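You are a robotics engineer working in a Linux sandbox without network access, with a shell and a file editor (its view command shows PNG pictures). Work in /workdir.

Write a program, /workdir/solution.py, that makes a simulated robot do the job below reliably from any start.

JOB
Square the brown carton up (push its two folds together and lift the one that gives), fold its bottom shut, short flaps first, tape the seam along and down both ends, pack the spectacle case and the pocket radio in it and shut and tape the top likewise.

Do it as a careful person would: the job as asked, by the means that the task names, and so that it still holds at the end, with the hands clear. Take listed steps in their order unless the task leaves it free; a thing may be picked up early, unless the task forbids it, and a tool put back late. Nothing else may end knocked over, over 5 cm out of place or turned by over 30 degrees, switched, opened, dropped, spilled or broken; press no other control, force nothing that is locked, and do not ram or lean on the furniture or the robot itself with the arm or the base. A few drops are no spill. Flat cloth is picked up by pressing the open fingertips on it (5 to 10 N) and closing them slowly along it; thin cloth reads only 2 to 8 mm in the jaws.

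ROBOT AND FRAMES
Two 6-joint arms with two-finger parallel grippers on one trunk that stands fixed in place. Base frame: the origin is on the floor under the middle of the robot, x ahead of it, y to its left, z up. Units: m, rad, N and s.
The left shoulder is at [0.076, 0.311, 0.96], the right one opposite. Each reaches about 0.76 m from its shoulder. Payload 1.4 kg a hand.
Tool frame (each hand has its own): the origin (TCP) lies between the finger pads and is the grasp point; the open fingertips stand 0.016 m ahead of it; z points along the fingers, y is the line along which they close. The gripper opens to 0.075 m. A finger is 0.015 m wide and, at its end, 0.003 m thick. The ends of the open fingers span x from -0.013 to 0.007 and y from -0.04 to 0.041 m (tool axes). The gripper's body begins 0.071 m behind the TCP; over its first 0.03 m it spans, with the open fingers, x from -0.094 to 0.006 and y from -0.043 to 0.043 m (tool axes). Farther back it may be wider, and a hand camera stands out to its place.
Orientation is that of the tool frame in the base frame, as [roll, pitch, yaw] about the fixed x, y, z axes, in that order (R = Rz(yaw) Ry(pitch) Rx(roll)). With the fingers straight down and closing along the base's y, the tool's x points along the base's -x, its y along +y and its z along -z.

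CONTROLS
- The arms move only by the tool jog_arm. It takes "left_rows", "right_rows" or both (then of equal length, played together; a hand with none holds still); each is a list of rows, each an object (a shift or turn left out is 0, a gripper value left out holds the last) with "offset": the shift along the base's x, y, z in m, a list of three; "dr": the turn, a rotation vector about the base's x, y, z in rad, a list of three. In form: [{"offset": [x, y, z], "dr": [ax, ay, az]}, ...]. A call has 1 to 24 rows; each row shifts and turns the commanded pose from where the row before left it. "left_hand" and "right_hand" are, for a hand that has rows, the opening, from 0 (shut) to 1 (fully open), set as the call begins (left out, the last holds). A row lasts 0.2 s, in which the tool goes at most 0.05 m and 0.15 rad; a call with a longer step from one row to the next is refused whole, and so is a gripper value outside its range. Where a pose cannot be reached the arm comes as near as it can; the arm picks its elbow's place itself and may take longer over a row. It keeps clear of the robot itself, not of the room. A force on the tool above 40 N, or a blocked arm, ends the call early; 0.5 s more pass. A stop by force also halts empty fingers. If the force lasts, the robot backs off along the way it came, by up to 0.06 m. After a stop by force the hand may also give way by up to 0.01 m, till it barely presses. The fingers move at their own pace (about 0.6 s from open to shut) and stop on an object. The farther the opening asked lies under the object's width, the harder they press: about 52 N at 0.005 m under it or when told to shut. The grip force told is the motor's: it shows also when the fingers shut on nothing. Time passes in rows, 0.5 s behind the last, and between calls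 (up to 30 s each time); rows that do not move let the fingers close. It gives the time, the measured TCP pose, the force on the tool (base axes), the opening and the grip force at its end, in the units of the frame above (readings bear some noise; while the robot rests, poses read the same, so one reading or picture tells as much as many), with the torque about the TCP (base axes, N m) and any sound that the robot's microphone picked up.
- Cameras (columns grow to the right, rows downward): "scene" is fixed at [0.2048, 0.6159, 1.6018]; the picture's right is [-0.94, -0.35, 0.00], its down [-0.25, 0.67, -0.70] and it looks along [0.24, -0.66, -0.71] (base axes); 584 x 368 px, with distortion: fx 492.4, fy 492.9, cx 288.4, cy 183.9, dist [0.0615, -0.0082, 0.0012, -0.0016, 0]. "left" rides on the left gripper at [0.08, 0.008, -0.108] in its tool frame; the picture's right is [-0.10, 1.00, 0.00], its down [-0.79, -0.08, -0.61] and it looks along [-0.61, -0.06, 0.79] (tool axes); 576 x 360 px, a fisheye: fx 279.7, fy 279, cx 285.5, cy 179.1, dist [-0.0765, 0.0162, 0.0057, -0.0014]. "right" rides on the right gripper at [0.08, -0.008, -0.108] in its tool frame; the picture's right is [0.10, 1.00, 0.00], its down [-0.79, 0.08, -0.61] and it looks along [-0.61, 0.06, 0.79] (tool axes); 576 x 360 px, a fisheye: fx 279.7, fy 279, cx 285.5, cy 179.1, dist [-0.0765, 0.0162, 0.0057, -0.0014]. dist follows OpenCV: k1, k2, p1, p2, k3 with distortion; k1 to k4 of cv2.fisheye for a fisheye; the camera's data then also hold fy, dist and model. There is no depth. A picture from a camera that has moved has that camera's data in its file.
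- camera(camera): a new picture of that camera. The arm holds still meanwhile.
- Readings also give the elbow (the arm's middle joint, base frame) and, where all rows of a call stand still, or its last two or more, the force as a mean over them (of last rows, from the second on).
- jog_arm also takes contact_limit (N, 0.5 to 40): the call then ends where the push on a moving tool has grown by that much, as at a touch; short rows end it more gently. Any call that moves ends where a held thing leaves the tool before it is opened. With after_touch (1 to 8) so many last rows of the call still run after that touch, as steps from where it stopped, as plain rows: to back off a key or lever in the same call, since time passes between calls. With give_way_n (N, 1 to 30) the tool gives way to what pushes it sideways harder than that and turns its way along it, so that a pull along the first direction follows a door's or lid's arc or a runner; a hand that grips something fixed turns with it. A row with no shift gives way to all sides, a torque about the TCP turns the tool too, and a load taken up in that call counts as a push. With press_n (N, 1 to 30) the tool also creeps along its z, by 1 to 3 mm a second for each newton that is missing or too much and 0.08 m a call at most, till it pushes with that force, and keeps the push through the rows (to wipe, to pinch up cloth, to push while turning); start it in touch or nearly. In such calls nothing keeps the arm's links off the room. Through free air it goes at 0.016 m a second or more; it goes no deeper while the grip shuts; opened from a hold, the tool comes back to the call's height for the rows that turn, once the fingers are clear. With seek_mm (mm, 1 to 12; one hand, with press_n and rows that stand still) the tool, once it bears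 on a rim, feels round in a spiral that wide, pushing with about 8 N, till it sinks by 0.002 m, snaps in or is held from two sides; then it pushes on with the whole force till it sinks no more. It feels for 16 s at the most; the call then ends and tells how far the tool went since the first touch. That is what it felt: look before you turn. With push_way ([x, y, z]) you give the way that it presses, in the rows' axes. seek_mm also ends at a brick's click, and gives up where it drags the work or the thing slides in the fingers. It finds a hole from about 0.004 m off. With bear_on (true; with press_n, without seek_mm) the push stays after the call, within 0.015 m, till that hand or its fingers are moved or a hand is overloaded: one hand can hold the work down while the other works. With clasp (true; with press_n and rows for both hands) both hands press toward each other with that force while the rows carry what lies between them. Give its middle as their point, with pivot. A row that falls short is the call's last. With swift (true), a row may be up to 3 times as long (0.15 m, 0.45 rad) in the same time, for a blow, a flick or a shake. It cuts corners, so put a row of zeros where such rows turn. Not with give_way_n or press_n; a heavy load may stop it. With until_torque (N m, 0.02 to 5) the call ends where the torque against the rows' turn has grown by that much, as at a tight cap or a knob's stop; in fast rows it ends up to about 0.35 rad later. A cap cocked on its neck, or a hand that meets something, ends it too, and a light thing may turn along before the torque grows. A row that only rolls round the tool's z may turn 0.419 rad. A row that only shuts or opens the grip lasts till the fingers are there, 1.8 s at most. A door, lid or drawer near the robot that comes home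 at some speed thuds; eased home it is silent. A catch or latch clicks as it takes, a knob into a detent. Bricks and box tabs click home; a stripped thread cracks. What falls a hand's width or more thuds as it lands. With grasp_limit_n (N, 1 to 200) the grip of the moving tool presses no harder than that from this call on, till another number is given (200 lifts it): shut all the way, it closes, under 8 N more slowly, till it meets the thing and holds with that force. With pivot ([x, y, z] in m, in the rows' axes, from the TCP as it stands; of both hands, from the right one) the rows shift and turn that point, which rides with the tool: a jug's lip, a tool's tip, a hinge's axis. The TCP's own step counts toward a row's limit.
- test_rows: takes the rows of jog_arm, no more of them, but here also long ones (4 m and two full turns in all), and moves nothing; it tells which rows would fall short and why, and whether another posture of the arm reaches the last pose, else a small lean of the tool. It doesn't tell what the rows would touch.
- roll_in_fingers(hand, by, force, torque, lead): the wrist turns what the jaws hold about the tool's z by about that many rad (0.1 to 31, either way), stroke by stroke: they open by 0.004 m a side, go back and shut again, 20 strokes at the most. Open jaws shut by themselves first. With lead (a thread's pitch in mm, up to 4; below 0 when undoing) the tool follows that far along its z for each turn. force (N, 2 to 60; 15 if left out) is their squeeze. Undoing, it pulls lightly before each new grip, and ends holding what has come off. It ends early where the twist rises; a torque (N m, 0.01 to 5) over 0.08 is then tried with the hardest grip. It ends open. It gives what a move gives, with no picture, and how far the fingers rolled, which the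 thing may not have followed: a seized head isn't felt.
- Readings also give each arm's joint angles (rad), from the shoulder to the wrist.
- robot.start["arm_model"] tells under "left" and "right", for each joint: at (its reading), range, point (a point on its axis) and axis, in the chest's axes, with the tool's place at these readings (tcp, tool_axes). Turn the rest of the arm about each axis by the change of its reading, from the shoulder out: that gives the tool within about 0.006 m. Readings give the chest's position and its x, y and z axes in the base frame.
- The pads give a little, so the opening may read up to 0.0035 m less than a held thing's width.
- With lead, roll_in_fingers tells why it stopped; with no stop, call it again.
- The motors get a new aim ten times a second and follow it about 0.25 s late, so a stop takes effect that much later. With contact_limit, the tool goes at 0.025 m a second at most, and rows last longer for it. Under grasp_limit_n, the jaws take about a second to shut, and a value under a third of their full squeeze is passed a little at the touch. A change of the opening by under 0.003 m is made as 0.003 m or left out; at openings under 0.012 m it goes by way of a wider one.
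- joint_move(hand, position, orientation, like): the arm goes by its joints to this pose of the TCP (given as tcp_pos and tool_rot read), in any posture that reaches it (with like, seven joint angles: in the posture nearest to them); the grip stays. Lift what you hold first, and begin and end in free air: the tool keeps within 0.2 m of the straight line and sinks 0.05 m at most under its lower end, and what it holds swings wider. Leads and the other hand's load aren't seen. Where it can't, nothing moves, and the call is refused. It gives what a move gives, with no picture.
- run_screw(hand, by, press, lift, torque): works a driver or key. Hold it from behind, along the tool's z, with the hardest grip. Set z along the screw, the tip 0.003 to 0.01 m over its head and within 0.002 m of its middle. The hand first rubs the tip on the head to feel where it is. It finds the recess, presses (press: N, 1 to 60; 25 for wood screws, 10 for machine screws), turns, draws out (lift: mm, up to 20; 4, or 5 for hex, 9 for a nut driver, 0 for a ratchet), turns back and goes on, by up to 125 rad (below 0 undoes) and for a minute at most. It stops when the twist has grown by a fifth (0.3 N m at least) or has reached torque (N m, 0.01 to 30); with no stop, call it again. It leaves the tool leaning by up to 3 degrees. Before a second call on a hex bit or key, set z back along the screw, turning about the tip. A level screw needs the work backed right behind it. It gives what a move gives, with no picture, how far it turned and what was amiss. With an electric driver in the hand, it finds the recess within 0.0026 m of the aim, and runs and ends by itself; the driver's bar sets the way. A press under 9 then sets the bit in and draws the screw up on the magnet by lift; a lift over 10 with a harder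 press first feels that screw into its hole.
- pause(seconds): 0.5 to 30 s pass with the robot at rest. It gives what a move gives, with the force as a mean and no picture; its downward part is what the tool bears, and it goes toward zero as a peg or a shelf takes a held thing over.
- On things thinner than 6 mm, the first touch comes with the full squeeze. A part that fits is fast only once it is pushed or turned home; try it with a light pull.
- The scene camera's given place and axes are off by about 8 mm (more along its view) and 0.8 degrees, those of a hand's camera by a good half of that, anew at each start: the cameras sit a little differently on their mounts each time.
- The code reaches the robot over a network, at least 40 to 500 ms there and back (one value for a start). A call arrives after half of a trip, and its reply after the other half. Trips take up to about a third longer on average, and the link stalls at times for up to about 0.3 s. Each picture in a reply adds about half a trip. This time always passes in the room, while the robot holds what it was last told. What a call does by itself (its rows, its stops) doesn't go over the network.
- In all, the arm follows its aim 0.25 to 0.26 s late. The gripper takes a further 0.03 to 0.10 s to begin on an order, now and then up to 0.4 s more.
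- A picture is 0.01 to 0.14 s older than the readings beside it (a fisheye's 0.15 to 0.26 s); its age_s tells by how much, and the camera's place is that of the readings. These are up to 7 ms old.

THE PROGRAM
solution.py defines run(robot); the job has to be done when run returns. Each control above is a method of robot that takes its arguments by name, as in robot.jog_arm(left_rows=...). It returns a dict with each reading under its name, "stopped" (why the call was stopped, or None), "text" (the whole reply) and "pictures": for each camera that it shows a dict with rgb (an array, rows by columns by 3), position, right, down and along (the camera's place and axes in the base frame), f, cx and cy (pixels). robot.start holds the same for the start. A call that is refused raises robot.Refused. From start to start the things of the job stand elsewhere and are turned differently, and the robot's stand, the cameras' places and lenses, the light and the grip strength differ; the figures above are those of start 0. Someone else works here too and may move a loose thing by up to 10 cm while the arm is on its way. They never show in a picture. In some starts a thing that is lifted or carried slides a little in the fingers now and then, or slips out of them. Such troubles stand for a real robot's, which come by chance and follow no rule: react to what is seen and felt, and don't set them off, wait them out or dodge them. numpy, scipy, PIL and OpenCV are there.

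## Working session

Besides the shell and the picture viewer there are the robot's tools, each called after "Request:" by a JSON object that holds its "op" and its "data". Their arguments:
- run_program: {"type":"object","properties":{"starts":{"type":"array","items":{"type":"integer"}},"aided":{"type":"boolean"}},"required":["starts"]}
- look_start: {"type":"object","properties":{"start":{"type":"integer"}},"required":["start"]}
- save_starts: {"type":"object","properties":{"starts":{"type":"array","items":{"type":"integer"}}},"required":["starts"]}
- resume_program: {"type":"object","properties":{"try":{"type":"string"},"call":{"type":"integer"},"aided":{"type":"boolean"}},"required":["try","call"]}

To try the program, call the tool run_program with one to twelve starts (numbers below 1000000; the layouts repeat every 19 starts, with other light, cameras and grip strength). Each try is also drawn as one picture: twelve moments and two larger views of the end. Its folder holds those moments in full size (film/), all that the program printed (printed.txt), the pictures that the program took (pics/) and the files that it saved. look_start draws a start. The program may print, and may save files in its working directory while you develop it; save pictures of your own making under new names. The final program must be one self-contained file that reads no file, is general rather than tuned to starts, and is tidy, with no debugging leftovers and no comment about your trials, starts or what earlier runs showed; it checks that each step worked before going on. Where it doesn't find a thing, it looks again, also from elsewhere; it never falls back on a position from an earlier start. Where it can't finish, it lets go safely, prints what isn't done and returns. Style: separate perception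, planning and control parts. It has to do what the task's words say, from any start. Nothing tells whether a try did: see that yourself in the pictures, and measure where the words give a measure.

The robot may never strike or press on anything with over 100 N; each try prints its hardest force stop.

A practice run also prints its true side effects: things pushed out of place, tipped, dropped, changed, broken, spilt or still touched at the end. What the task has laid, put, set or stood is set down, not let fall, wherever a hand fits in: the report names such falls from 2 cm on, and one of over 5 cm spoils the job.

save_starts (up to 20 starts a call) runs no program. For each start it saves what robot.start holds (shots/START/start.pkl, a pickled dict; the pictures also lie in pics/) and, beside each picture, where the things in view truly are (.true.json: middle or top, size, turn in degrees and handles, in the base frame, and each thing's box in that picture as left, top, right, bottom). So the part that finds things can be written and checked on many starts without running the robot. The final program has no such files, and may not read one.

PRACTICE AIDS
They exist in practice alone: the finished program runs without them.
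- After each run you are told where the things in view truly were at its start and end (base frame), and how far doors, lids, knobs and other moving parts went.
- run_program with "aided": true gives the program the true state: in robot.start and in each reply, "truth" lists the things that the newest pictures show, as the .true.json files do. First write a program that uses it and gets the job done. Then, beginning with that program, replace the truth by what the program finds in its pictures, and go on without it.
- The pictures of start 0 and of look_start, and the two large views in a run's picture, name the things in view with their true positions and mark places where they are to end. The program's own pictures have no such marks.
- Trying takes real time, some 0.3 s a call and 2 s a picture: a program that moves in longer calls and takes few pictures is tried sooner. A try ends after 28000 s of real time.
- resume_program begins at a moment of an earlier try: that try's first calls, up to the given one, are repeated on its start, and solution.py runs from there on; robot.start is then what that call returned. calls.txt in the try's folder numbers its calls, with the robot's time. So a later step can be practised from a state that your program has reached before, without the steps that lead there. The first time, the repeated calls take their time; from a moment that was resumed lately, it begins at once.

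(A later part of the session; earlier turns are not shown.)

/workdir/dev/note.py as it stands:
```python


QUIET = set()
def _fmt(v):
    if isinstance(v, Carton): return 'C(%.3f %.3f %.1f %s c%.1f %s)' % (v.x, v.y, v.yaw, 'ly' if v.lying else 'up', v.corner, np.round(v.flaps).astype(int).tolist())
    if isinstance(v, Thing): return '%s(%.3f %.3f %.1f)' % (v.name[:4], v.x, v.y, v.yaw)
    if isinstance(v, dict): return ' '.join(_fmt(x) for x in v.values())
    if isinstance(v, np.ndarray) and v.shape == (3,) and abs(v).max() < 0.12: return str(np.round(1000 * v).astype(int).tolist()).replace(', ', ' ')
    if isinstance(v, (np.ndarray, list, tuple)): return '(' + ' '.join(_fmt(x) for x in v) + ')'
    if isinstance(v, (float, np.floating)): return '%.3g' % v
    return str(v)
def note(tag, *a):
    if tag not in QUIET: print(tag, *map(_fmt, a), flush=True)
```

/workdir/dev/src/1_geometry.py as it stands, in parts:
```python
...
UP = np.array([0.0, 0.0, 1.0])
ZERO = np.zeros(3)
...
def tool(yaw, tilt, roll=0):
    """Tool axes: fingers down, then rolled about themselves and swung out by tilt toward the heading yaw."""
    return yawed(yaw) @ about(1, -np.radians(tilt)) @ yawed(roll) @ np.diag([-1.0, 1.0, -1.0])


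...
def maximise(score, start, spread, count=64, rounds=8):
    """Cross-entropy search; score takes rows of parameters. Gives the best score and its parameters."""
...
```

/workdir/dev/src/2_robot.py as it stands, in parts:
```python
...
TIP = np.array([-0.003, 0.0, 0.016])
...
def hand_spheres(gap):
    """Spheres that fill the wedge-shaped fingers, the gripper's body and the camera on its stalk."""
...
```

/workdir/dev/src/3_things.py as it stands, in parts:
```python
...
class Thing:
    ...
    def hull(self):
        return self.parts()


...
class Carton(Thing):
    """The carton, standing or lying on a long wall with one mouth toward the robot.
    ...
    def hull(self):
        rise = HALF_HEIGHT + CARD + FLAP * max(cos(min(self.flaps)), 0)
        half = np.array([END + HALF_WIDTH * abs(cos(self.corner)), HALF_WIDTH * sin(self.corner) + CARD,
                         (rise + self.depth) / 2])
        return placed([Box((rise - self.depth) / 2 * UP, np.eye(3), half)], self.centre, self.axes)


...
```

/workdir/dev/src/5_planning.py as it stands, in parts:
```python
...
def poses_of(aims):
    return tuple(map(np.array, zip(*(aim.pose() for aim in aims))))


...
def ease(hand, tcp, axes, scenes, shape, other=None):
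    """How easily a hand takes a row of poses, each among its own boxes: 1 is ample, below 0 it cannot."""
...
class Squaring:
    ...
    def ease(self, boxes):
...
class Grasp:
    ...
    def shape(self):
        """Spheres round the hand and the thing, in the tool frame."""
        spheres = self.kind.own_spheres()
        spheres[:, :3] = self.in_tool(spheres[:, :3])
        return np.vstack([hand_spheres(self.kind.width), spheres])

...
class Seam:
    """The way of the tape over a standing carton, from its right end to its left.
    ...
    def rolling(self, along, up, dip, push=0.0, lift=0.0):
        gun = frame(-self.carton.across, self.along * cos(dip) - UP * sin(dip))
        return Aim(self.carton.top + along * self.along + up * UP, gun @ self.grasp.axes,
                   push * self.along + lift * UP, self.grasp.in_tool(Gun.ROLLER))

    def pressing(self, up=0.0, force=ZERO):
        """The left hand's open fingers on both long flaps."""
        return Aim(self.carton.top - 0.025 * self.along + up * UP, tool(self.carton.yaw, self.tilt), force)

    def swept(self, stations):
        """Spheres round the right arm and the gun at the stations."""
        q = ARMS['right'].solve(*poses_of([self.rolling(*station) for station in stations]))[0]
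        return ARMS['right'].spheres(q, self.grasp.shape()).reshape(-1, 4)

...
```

```bash
cd /workdir/dev; cat > /tmp/a.py <<'E'
exec(open('off.py').read())
def hold(c,along,across,gap=0,roll=None):
    s=Seam(c); shape=hand_spheres(gap)
    st=((ZERO,s.swept(s.FINISH)),)
    def rate(p):
        H=np.column_stack([0*p[:,0]+along,0*p[:,0]+across,p[:,0],p[:,1],p[:,2] if roll is None else 0*p[:,0]+roll])
        pts=c.top+H[:,:2]@np.array([c.along,c.across])+.002*UP; ax=tool(c.yaw+H[:,2],H[:,3],H[:,4])
        return np.min([ease('left',(pts+sh-ax@TIP)[:,None],ax[:,None],[c.hull()],shape,o) for sh,o in st],0)[:,0]
    return max((maximise(rate,x0,[12,8,30],48,6) for x0 in ([-45,56,60],[-35,50,0])),key=lambda r:r[0])
for x,y in ((.44,-.14),(.44,-.10),(.475,-.14),(.475,-.10),(.475,-.06)):
  for yaw in (-35,-41,-47):
    c=Carton(x,y,yaw,lying=False,flaps=(90,)*4); s=Seam(c)
    aims=[s.rolling(*t) for t in s.START+s.MIDDLE+s.FINISH]
    tp=ease('right',*poses_of(aims),[[]]*len(aims),s.grasp.shape()); pr=ease('left',*poses_of([s.pressing(),s.pressing(.07)]),[[]]*2,hand_spheres(.05),s.swept(s.START[:-1])).min()
    print(x,y,yaw,'tape %.2f@%d press %.2f'%(tp.min(),tp.argmin(),pr),'|',*['%.2f'%hold(c,a,b)[0] for a,b in ((-.06,.047),(-.03,.047),(0,.047),(-.06,.025),(-.03,.025),(0,.025),(-.03,0))],'| open',*['%.2f'%hold(c,a,b,.06,0)[0] for a,b in ((-.04,.04),(-.01,.04))])
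E
python /tmp/a.py
```

```text
0.44 -0.14 -35 tape 0.90@10 press 1.00 | 1.20 1.20 1.20 0.57 1.03 1.08 0.41 | open 0.14 0.26
0.44 -0.14 -41 tape 1.20@0 press 1.10 | 1.20 1.20 1.13 0.48 0.88 0.88 0.27 | open 0.02 0.13
0.44 -0.14 -47 tape 1.20@0 press 1.14 | 0.98 0.74 0.49 0.20 0.37 0.23 -0.01 | open -0.13 -0.02
0.44 -0.1 -35 tape 1.20@0 press 1.20 | 1.20 1.20 1.20 0.60 1.10 1.20 0.49 | open 0.14 0.30
0.44 -0.1 -41 tape 1.20@0 press 1.20 | 1.20 1.20 1.06 0.50 0.87 0.77 0.32 | open 0.01 0.16
0.44 -0.1 -47 tape 1.20@0 press 1.20 | 0.79 0.45 0.24 0.13 0.13 -0.02 -0.42 | open -0.22 -0.32
0.475 -0.14 -35 tape 0.94@10 press 1.01 | 1.20 1.20 1.06 0.47 0.86 0.85 0.27 | open 0.03 0.13
0.475 -0.14 -41 tape 1.20@0 press 1.10 | 1.20 1.04 0.79 0.35 0.70 0.55 0.08 | open -0.11 -0.01
0.475 -0.14 -47 tape 1.20@0 press 1.12 | 0.69 0.37 -0.01 0.06 0.06 -0.21 -0.62 | open -0.32 -0.43
0.475 -0.1 -35 tape 1.20@0 press 1.17 | 1.20 1.20 1.18 0.49 0.92 0.96 0.31 | open 0.05 0.17
0.475 -0.1 -41 tape 1.20@0 press 1.20 | 1.10 0.82 0.63 0.23 0.40 0.35 0.09 | open -0.09 0.02
0.475 -0.1 -47 tape 1.20@0 press 1.20 | 0.37 0.02 -0.28 -0.17 -0.32 -0.77 -1.09 | open -0.50 -0.56
0.475 -0.06 -35 tape 1.20@0 press 1.20 | 1.20 1.20 1.13 0.53 0.94 0.83 0.34 | open 0.03 0.18
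0.475 -0.06 -41 tape 1.20@0 press 1.20 | 0.84 0.54 0.21 0.16 0.21 0.02 -0.26 | open -0.17 -0.18
0.475 -0.06 -47 tape 1.20@0 press 1.20 | -0.04 -0.46 -0.98 -0.56 -0.84 -1.28 -1.31 | open -0.62 -0.94
```

```bash
cd /workdir; cat dev/hook.py; cat dev/h_peek.py; cat dev/go.sh; wc -l dev/src/*
```

```text
# ---- dev hook: truth log, saved state
import pickle, base64, zlib, traceback, sys, time, dataclasses, os
CALL = [0]; TRUTH = {}; SHOTS = []; LOG = []; STOP = None; RESUME = None; JOB = [None]
def freeze(v):
    if isinstance(v, type): return ('@t', v.__name__)
    if dataclasses.is_dataclass(v): return ('@d', type(v).__name__, {f.name: freeze(getattr(v, f.name)) for f in dataclasses.fields(v)})
    if isinstance(v, (World, Calibration)): return ('@o', type(v).__name__, freeze(vars(v)))
    if isinstance(v, (Stroke, Box)): return ('@s', tuple(v), type(v).__name__)
    if isinstance(v, dict): return {k: freeze(x) for k, x in v.items()}
    if isinstance(v, (list, tuple)): return type(v)(freeze(x) for x in v)
    return v.copy() if isinstance(v, np.ndarray) else v
def thaw(v):
    if isinstance(v, tuple) and v and isinstance(v[0], str):
        if v[0] == '@t': return globals()[v[1]]
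        if v[0] == '@s': return globals()[v[2]](*v[1])
        if v[0] == '@d':
            K = globals()[v[1]]; return K(**{k: thaw(x) for k, x in v[2].items() if k in {f.name for f in dataclasses.fields(K)}})
        if v[0] == '@o':
            o = globals()[v[1]](); vars(o).update(thaw(v[2])); return o
    if isinstance(v, dict): return {k: thaw(x) for k, x in v.items()}
    if isinstance(v, (list, tuple)): return type(v)(thaw(x) for x in v)
    return v
def true_carton(T):
    W = {n.split()[2]: t for n, t in T.items() if n.endswith('wall')}; C = {k: np.array(t['centre']) for k, t in W.items()}
    f = T.get('brown carton'); o = {}
    if f: C['front'] = np.array(f['centre']); o['yaw'] = f['yaw']; o['tilt'] = f['tilt']
    for k in ('left', 'right', 'back'):
        if k in W: o['corner'] = W[k]['now'] if k != 'back' else 180 - W[k]['now']; break
    for a, b in (('front', 'back'), ('left', 'right')):
        if a in C and b in C: o['c'] = (C[a] + C[b]) / 2
    if 'c' not in o and f and f['tilt'] < 3 and 'corner' in o: o['c'] = C['front'] + 0.075 * cos(o['corner']) * heading(f['yaw'])
    if 'left' in C and 'right' in C: o['yaw'] = bearing(C['right'] - C['left']); o['roll'] = np.degrees(np.arcsin(unit(C['right'] - C['left'])[2]))
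    o['flaps'] = ' '.join(m[0] + ':' + '/'.join('%.0f' % T[n]['now'] if n in T else '-' for n in ('brown carton %s %s flap' % (w, m) for w in ('left', 'right', 'front', 'back'))) for m in ('bottom', 'top'))
    return o
def true_other(T, name):
    n = {'tape gun': 'red tape gun', 'tray': 'lost property tray'}.get(name, name)
    if n not in T: return None
    t = T[n]; c = np.array(t['centre'])
    if name == 'tape gun': c = c + yawed(t['yaw']) @ [-0.075, -0.018, 0]
    return dict(c=c, yaw=t['yaw'] + 90 * (name in ('spectacle case', 'tray')), tilt=t['tilt'])
def versus(thing, T):
    o = true_carton(T) if thing.name == 'carton' else true_other(T, thing.name)
    if not o or not T: return ''
    s = 'ERR'
    if 'c' in o: s += ' %.0f %.0f' % tuple(1000 * (thing.place - o['c'])[:2]) + ' z%.3f' % o['c'][2]
    if 'yaw' in o: s += ' y%.1f' % wrap(thing.yaw - o['yaw'], 180)
    if 'tilt' in o: s += ' t%d' % o['tilt']
    if 'corner' in o: s += ' c=%.0f' % o['corner']
    return s + ' ' + o.get('flaps', '')
_call, _view, _locate, _shoot, _survey = Arms.call, Eyes.view, Eyes.locate, Eyes.shoot, Eyes.survey
def call_(self, control, **a):
    CALL[0] += 1; r = _call(self, control, **a)
    if control == 'camera': TRUTH.update({t['name']: t for t in r.get('truth', [])})
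    if r.get('stopped') or any('out of reach' in k for k in r): both('  #%d STOP' % CALL[0], str(r.get('stopped'))[:150], [k[:5] + str(r[k])[:90] for k in r if 'out of reach' in k])
    if r.get('heard') and str(r['heard']).replace('rip', '').replace('snap', '').strip(', '): both('  #%d heard' % CALL[0], str(r['heard'])[:60])
    return r
def view_(self, name, picture, reading):
    v = _view(self, name, picture, reading)
    v.raw = dict(name=name, call=CALL[0] if reading is not self.arms.robot.start else 0, lens={k: x for k, x in picture.items() if k != 'rgb'}, tint=v.tint,
                 reading={k: x for k, x in reading.items() if k not in ('pictures', 'text', 'truth', 'arm_model')}, shapes={h: hand_spheres(reading[h + '_finger_gap']) for h in HANDS})
    return v
def shoot_(self, *a, **k):
    TRUTH.clear(); return _shoot(self, *a, **k)
def dump():
    pickle.dump(LOG, open('looks.pkl', 'wb'))
def locate_(self, name, views, *a, **k):
    LOG.append(dict(name=name, call=CALL[0], views=[v.raw for v in views], world=freeze(self.world), cal=freeze(self.calibration), truth=dict(TRUTH), args=freeze((a, k)),
                    by=[sys._getframe(i).f_code.co_name for i in (1, 2, 3)])); dump()
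    SEEN.clear(); ok = _locate(self, name, views, *a, **k)
    (both if not ok or 'look' not in QUIET else lambda *a: print(*a, file=DETAIL, flush=True))('  #%d look' % CALL[0], 'ok' if ok else 'NO', *SEEN, _fmt(self.world.things[name]), versus(self.world.things[name], TRUTH))
    return ok
_load = Eyes.locate_load
def load_(self, hand, views):
    LOG.append(dict(name='load', call=CALL[0], views=[v.raw for v in views], world=freeze(self.world), cal=freeze(self.calibration), truth=dict(TRUTH), hand=hand, load=freeze(self.arms.load[hand]), by=[sys._getframe(i).f_code.co_name for i in (1, 2, 3)])); dump()
    return _load(self, hand, views)
Eyes.locate_load = load_
def survey_(self, views):
    ok = _survey(self, views); print('  #%d survey' % CALL[0], ok, *[n[:4] + ' ' + versus(t, TRUTH).split(' b:')[0] for n, t in self.world.things.items() if n != 'leaflet']); return ok
Arms.call, Eyes.view, Eyes.locate, Eyes.shoot, Eyes.survey = call_, view_, locate_, shoot_, survey_
def both(*a): print(*a); print(*a, file=DETAIL, flush=True)
TROUBLES = []; MOST = 3
SEEN = []; _note = note
def note(tag, *a):
    if tag == 'locate': SEEN.append(','.join('%.2f/%.1f' % (s.agreement, 1000 * s.doubt) for s in a[1]))
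    elif tag == 'TROUBLE':
        both('#%d TROUBLE' % CALL[0], [f.name for f in traceback.extract_tb(a[0].__traceback__)[1:] if f.name not in ('<lambda>', 'follow', 'send', 'sweep', 'track')]); TROUBLES.append(1)
        if len(TROUBLES) >= MOST: raise KeyboardInterrupt
    elif tag in QUIET: print(tag, *map(_fmt, a), file=DETAIL, flush=True)
    else: _note(tag, *a)
    if tag == 'STEP':
        j = JOB[0]; print('#%d t=%.0f' % (CALL[0], j.arms.reading['time']), a[0], file=DETAIL)
        pickle.dump(dict(call=CALL[0], step=a[0], job=freeze({k: v for k, v in vars(j).items() if k not in ('arms', 'eyes')}), tints=j.eyes.tints,
                         arms=freeze({k: v for k, v in vars(j.arms).items() if k not in ('robot', 'reading')})), open('state_%d.pkl' % CALL[0], 'wb'))
        print('#%d %s' % (CALL[0], a[0][:12]), end=' ')
        if STOP and a[0].startswith(STOP): raise KeyboardInterrupt
QUIET |= {'place', 'slide', 'upend', 'clasp', 'crease', 'fold', 'roll', 'attitude', 'survey', 'STEP', 'steadying', 'packing for', 'look', 'gap', 'pressing', 'strokes', 'upending', 'creasing', 'peek', 'squaring place', 'folding place', 'taping place', 'tipping place', 'parking place', 'packing place'}
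DETAIL = open('detail.txt', 'w') if 'OFFLINE' not in globals() else open(os.devnull, 'w')
_init, _steps, _run = Job.__init__, Job.steps, run
def init_(self, robot):
    _init(self, robot); JOB[0] = self
    if RESUME:
        S = pickle.loads(zlib.decompress(base64.b64decode(RESUME))); CALL[0] = S['call']
        vars(self).update(thaw(S['job'])); vars(self.arms).update(thaw(S['arms'])); self.eyes = Eyes(self.arms, self.world); self.eyes.tints = S['tints']; self.first = S['step']
        for n in self.world.things: self.world.otherwise.setdefault(n, ())
def steps_(self):
    L = _steps(self); first = vars(self).pop('first', None)
    return L[[s[0] for s in L].index(first):] if first else L
Job.__init__, Job.steps = init_, steps_
def run(robot):
    t = time.process_time()
    try: _run(robot)
    except KeyboardInterrupt: pass
    except Exception as e: print('#%d FAIL' % CALL[0], repr(e), [f.name + ':%d' % f.lineno for f in traceback.extract_tb(e.__traceback__)[2:]])
    print('end #%d t=%.0f cpu=%.0f' % (CALL[0], JOB[0].arms.reading['time'], time.process_time() - t))


_note2 = note
def note(tag, *a):
    if tag == 'peek' and a[0] == 'packed':
        j = JOB[0]; V = j.eyes.shoot(('left', 'scene'))
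        LOG.append(dict(name='peek', call=CALL[0], views=[v.raw for v in V], world=freeze(j.world), cal=freeze(j.arms.calibration), truth=dict(TRUTH), by=[])); dump()
    _note2(tag, *a)
#!/bin/bash
# go.sh [-s 'stop step'] [-r runs/NNN_startS/state_C.pkl] [extra hook files]: dev build
cd /workdir; : > /tmp/opt.py
while getopts "s:r:" o; do case $o in
 s) echo "STOP = '$OPTARG'" >> /tmp/opt.py;;
 r) python -c "import base64,zlib;print('RESUME =',repr(base64.b64encode(zlib.compress(open('$OPTARG','rb').read()))))" >> /tmp/opt.py;;
esac; done; shift $((OPTIND-1))
cat dev/src/*.py dev/note.py dev/hook.py /tmp/opt.py "$@" > solution.py; python -m py_compile solution.py
   139 dev/src/1_geometry.py
   104 dev/src/2_robot.py
   324 dev/src/3_things.py
   321 dev/src/4_perception.py
   681 dev/src/5_planning.py
   250 dev/src/6_control.py
   546 dev/src/7_skills.py
   207 dev/src/8_job.py
  2572 total
```

```bash
cd /workdir; cat dev/src/8_job*
```

```text
# ======================================================================================================================
# The job
# ======================================================================================================================
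class Job(Worker):
    """The steps of the job, made of the skills. Each step goes on from the state that the things are found in."""
    TRIES = 4

    def __init__(self, robot):
        super().__init__(robot)
        self.gun_home, self.tray_home, self.prisings = None, None, 0

    def open_up(self):
        """Gets the flat carton's folds apart; each time with the fingertips held in another way."""
        for _ in range(3):
            target = squaring_place(self.world)
            if target.apart(self.world.carton) < 0.01:
                break
            self.drag(target)
            self.check(Carton.name)
        self.prisings += 1
        self.prise(min(19 + self.prisings, 23), Squaring.PRISING_ATTITUDES[(self.prisings - 1) % 3])

    def square_up(self):
        for _ in range(6):
            corner = self.world.carton.corner
            if corner > 86:
                return
            self.open_up() if corner < 6.5 else self.erect(4)
            self.check(Carton.name)
        raise Trouble('the carton does not stay square')

    def stand_up(self, place):
        if self.world.carton.lying:
            self.upend(place(replace(self.world.carton, lying=False), self.world))
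            if self.check(Carton.name).lying:
                raise Trouble('the carton does not stand')

    def move_carton(self, place):
        """Slides the carton to the place that a plan gives for it, unless it is there."""
        target = place(self.world.carton, self.world)
        for within in (0.02, 0.03, 0.03):
            if self.world.carton.apart(target) < within:
                return
            self.shift(target)
            self.check(Carton.name)

    def fold_long_flaps(self):
        """Creases each long flap by itself, then folds both right down together so that they stay half shut."""
        for wall in (FAR, NEAR):
            if self.world.carton.flaps[wall] < 20:
                self.stand_by('right', self.world.carton)
                self.crease(wall)
        if min(self.check(Carton.name).flaps[NEAR:]) < 20:
            raise Trouble('a long flap springs back up')
        self.move_carton(taping_place)
        self.fold({'left': Stroke(FAR, -0.003, 90), 'right': Stroke(NEAR, 0.003, 90)})
        self.arms.wait(4)
        note('peek', 'held')
        self.let_go(*HANDS)
        self.world.put(self.world.carton.folded({NEAR: 50, FAR: 50}), self.world.carton.folded({NEAR: 30, FAR: 30}))
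        if min(self.check(Carton.name).flaps[NEAR:]) < 42:
            raise Trouble('the long flaps do not stay folded')

    def fold_bottom(self):
        if max(self.world.carton.flaps[NEAR:]) < 20:
            self.move_carton(folding_place)
            self.fold(*({'left': Stroke(LEFT, side, 154), 'right': Stroke(RIGHT, side, 154)} for side in (-0.04, 0)))
            self.arms.wait(8)
            note('peek', 'held')
            self.let_go(*HANDS)
            self.world.put(self.world.carton.folded({LEFT: 90, RIGHT: 90}))
        self.fold_long_flaps()

    def fold_top(self):
        if max(self.world.carton.flaps[NEAR:]) < 20:
            self.move_carton(folding_place)
            self.fold(*({'left': Stroke(LEFT, side, 157), 'right': Stroke(RIGHT, -0.033, 106, 6)} for side in (-0.04, 0)))
            self.arms.wait(8)
            note('peek', 'held')
            self.let_go('left')
            self.world.put(self.world.carton.folded({LEFT: 92}))
            self.crease(FAR)
            self.let_go('right')
            self.world.put(self.world.carton.folded({RIGHT: 90}))
        self.fold_long_flaps()

    def park_gun(self):
        """Turns the tape gun on the table so that it can be taken for taping."""
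        def plan(gun, carrying):
            if self.gun_home is None:
                self.gun_home, self.world.reserved = gun, gun.hull()
            return parking_place(gun, carrying, self.world.carton, self.world)

        self.move_gun(plan)

    def return_gun(self):
        if self.gun_home:
            self.move_gun(lambda gun, carrying: resting_place(self.gun_home, carrying, self.world), self.gun_home)

    def seal(self):
        if not self.tape_laid:
            if not self.arms.load['right']:
                self.take('right', TAPING, 200, 0.1)
            self.tape()
        self.empty_hands()
        taped, self.tape_laid = self.is_taped(), False
        if not taped:
            raise Trouble('the seam is not seen to be taped')

    def turn_over(self):
        if not self.world.carton.lying:
            self.move_carton(tipping_place)
            self.tip_over()
            if not self.check(Carton.name).lying:
                raise Trouble('the carton does not lie on its side')

    def move_tray(self, target):
        for within in (0.001, 0.025, 0.025):
            if self.world.things[Tray.name].apart(target) < within:
                return
            self.slide_tray(target)
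            self.check(Tray.name)
        raise Trouble('the tray does not get to its place')

    def make_room(self):
        """Slides the tray aside if it is in the way of the work."""
        tray, target = self.world.things[Tray.name], tray_place(self.world)
        if target is not tray:
            self.tray_home = self.tray_home or tray
            self.move_tray(target)
            for item in self.world.items:
                self.check(item.name)

    def return_tray(self):
        if self.tray_home:
            self.world.reserved = self.tray_home.hull()
            self.move_carton(clear_place)
            self.stand_by('right', self.world.carton)
            self.move_tray(self.tray_home)

    def pack(self, name):
        if name in self.world.things:
            self.move_carton(lambda carton, world: packing_place(carton, world, 0.4))
            self.stand_by('right', self.world.carton)
            self.packing = packing_for(self.world.things[name], self.world.carton, self.world.surroundings(name))
            self.take('left', self.packing.grasp, 25, 0.08)
        if self.arms.load['left']:
            self.stand_in_carton()

    def empty_hands(self):
        for hand in HANDS:
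            if self.arms.load[hand]:
                self.lay_back(hand)

    def clear_hands(self):
        """Takes the hands back to where they began."""
        self.go({hand: Aim(*read_pose(self.arms.robot.start, hand), at=ZERO) for hand in HANDS}, OPEN)

    def steps(self):
        return [('finding the things', self.survey),
                ('making room', self.make_room),
                ('squaring the carton up', self.square_up),
                ('standing it bottom up', lambda: self.stand_up(folding_place)),
                ('folding the bottom shut', self.fold_bottom),
                ('laying the tape gun ready', self.park_gun),
                ('taping the bottom', self.seal),
                ('turning the carton over', self.turn_over),
                ('standing it on its bottom', lambda: self.stand_up(packing_place)),
                ('packing the spectacle case', lambda: self.pack(Case.name)),
                ('packing the pocket radio', lambda: self.pack(Radio.name)),
                ('folding the top shut', self.fold_top),
                ('taping the top', self.seal),
                ('putting the tape gun back', self.return_gun),
                ('putting the tray back', self.return_tray),
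                ('taking the hands clear', self.clear_hands)]

    def persist(self, step):
        """Does a step; where it goes wrong, frees the hands, looks again and tries anew. Tells whether it got done."""
        for attempt in range(self.TRIES):
            try:
                if attempt:
                    self.recover()
                    if Carton.name in self.world.things:
                        self.check(Carton.name)
                step()
                return True
            except Trouble as trouble:
                note('TROUBLE', trouble)
                print(f'Trouble: {trouble}.')
        return False

    def give_up(self):
        """Lets go safely and leaves the tape gun and the tray where they belong."""
        for step in (self.recover, self.empty_hands, self.return_gun, self.return_tray, self.clear_hands):
            self.persist(step)


def run(robot):
    job = Job(robot)
    steps = job.steps()
    for number, (name, step) in enumerate(steps):
        note('STEP', name)
        if not job.persist(step):
            job.give_up()
            print('Not done: ' + '; '.join(name for name, _ in steps[number:]) + '.')
            return
    print('The carton is packed and taped.')
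```

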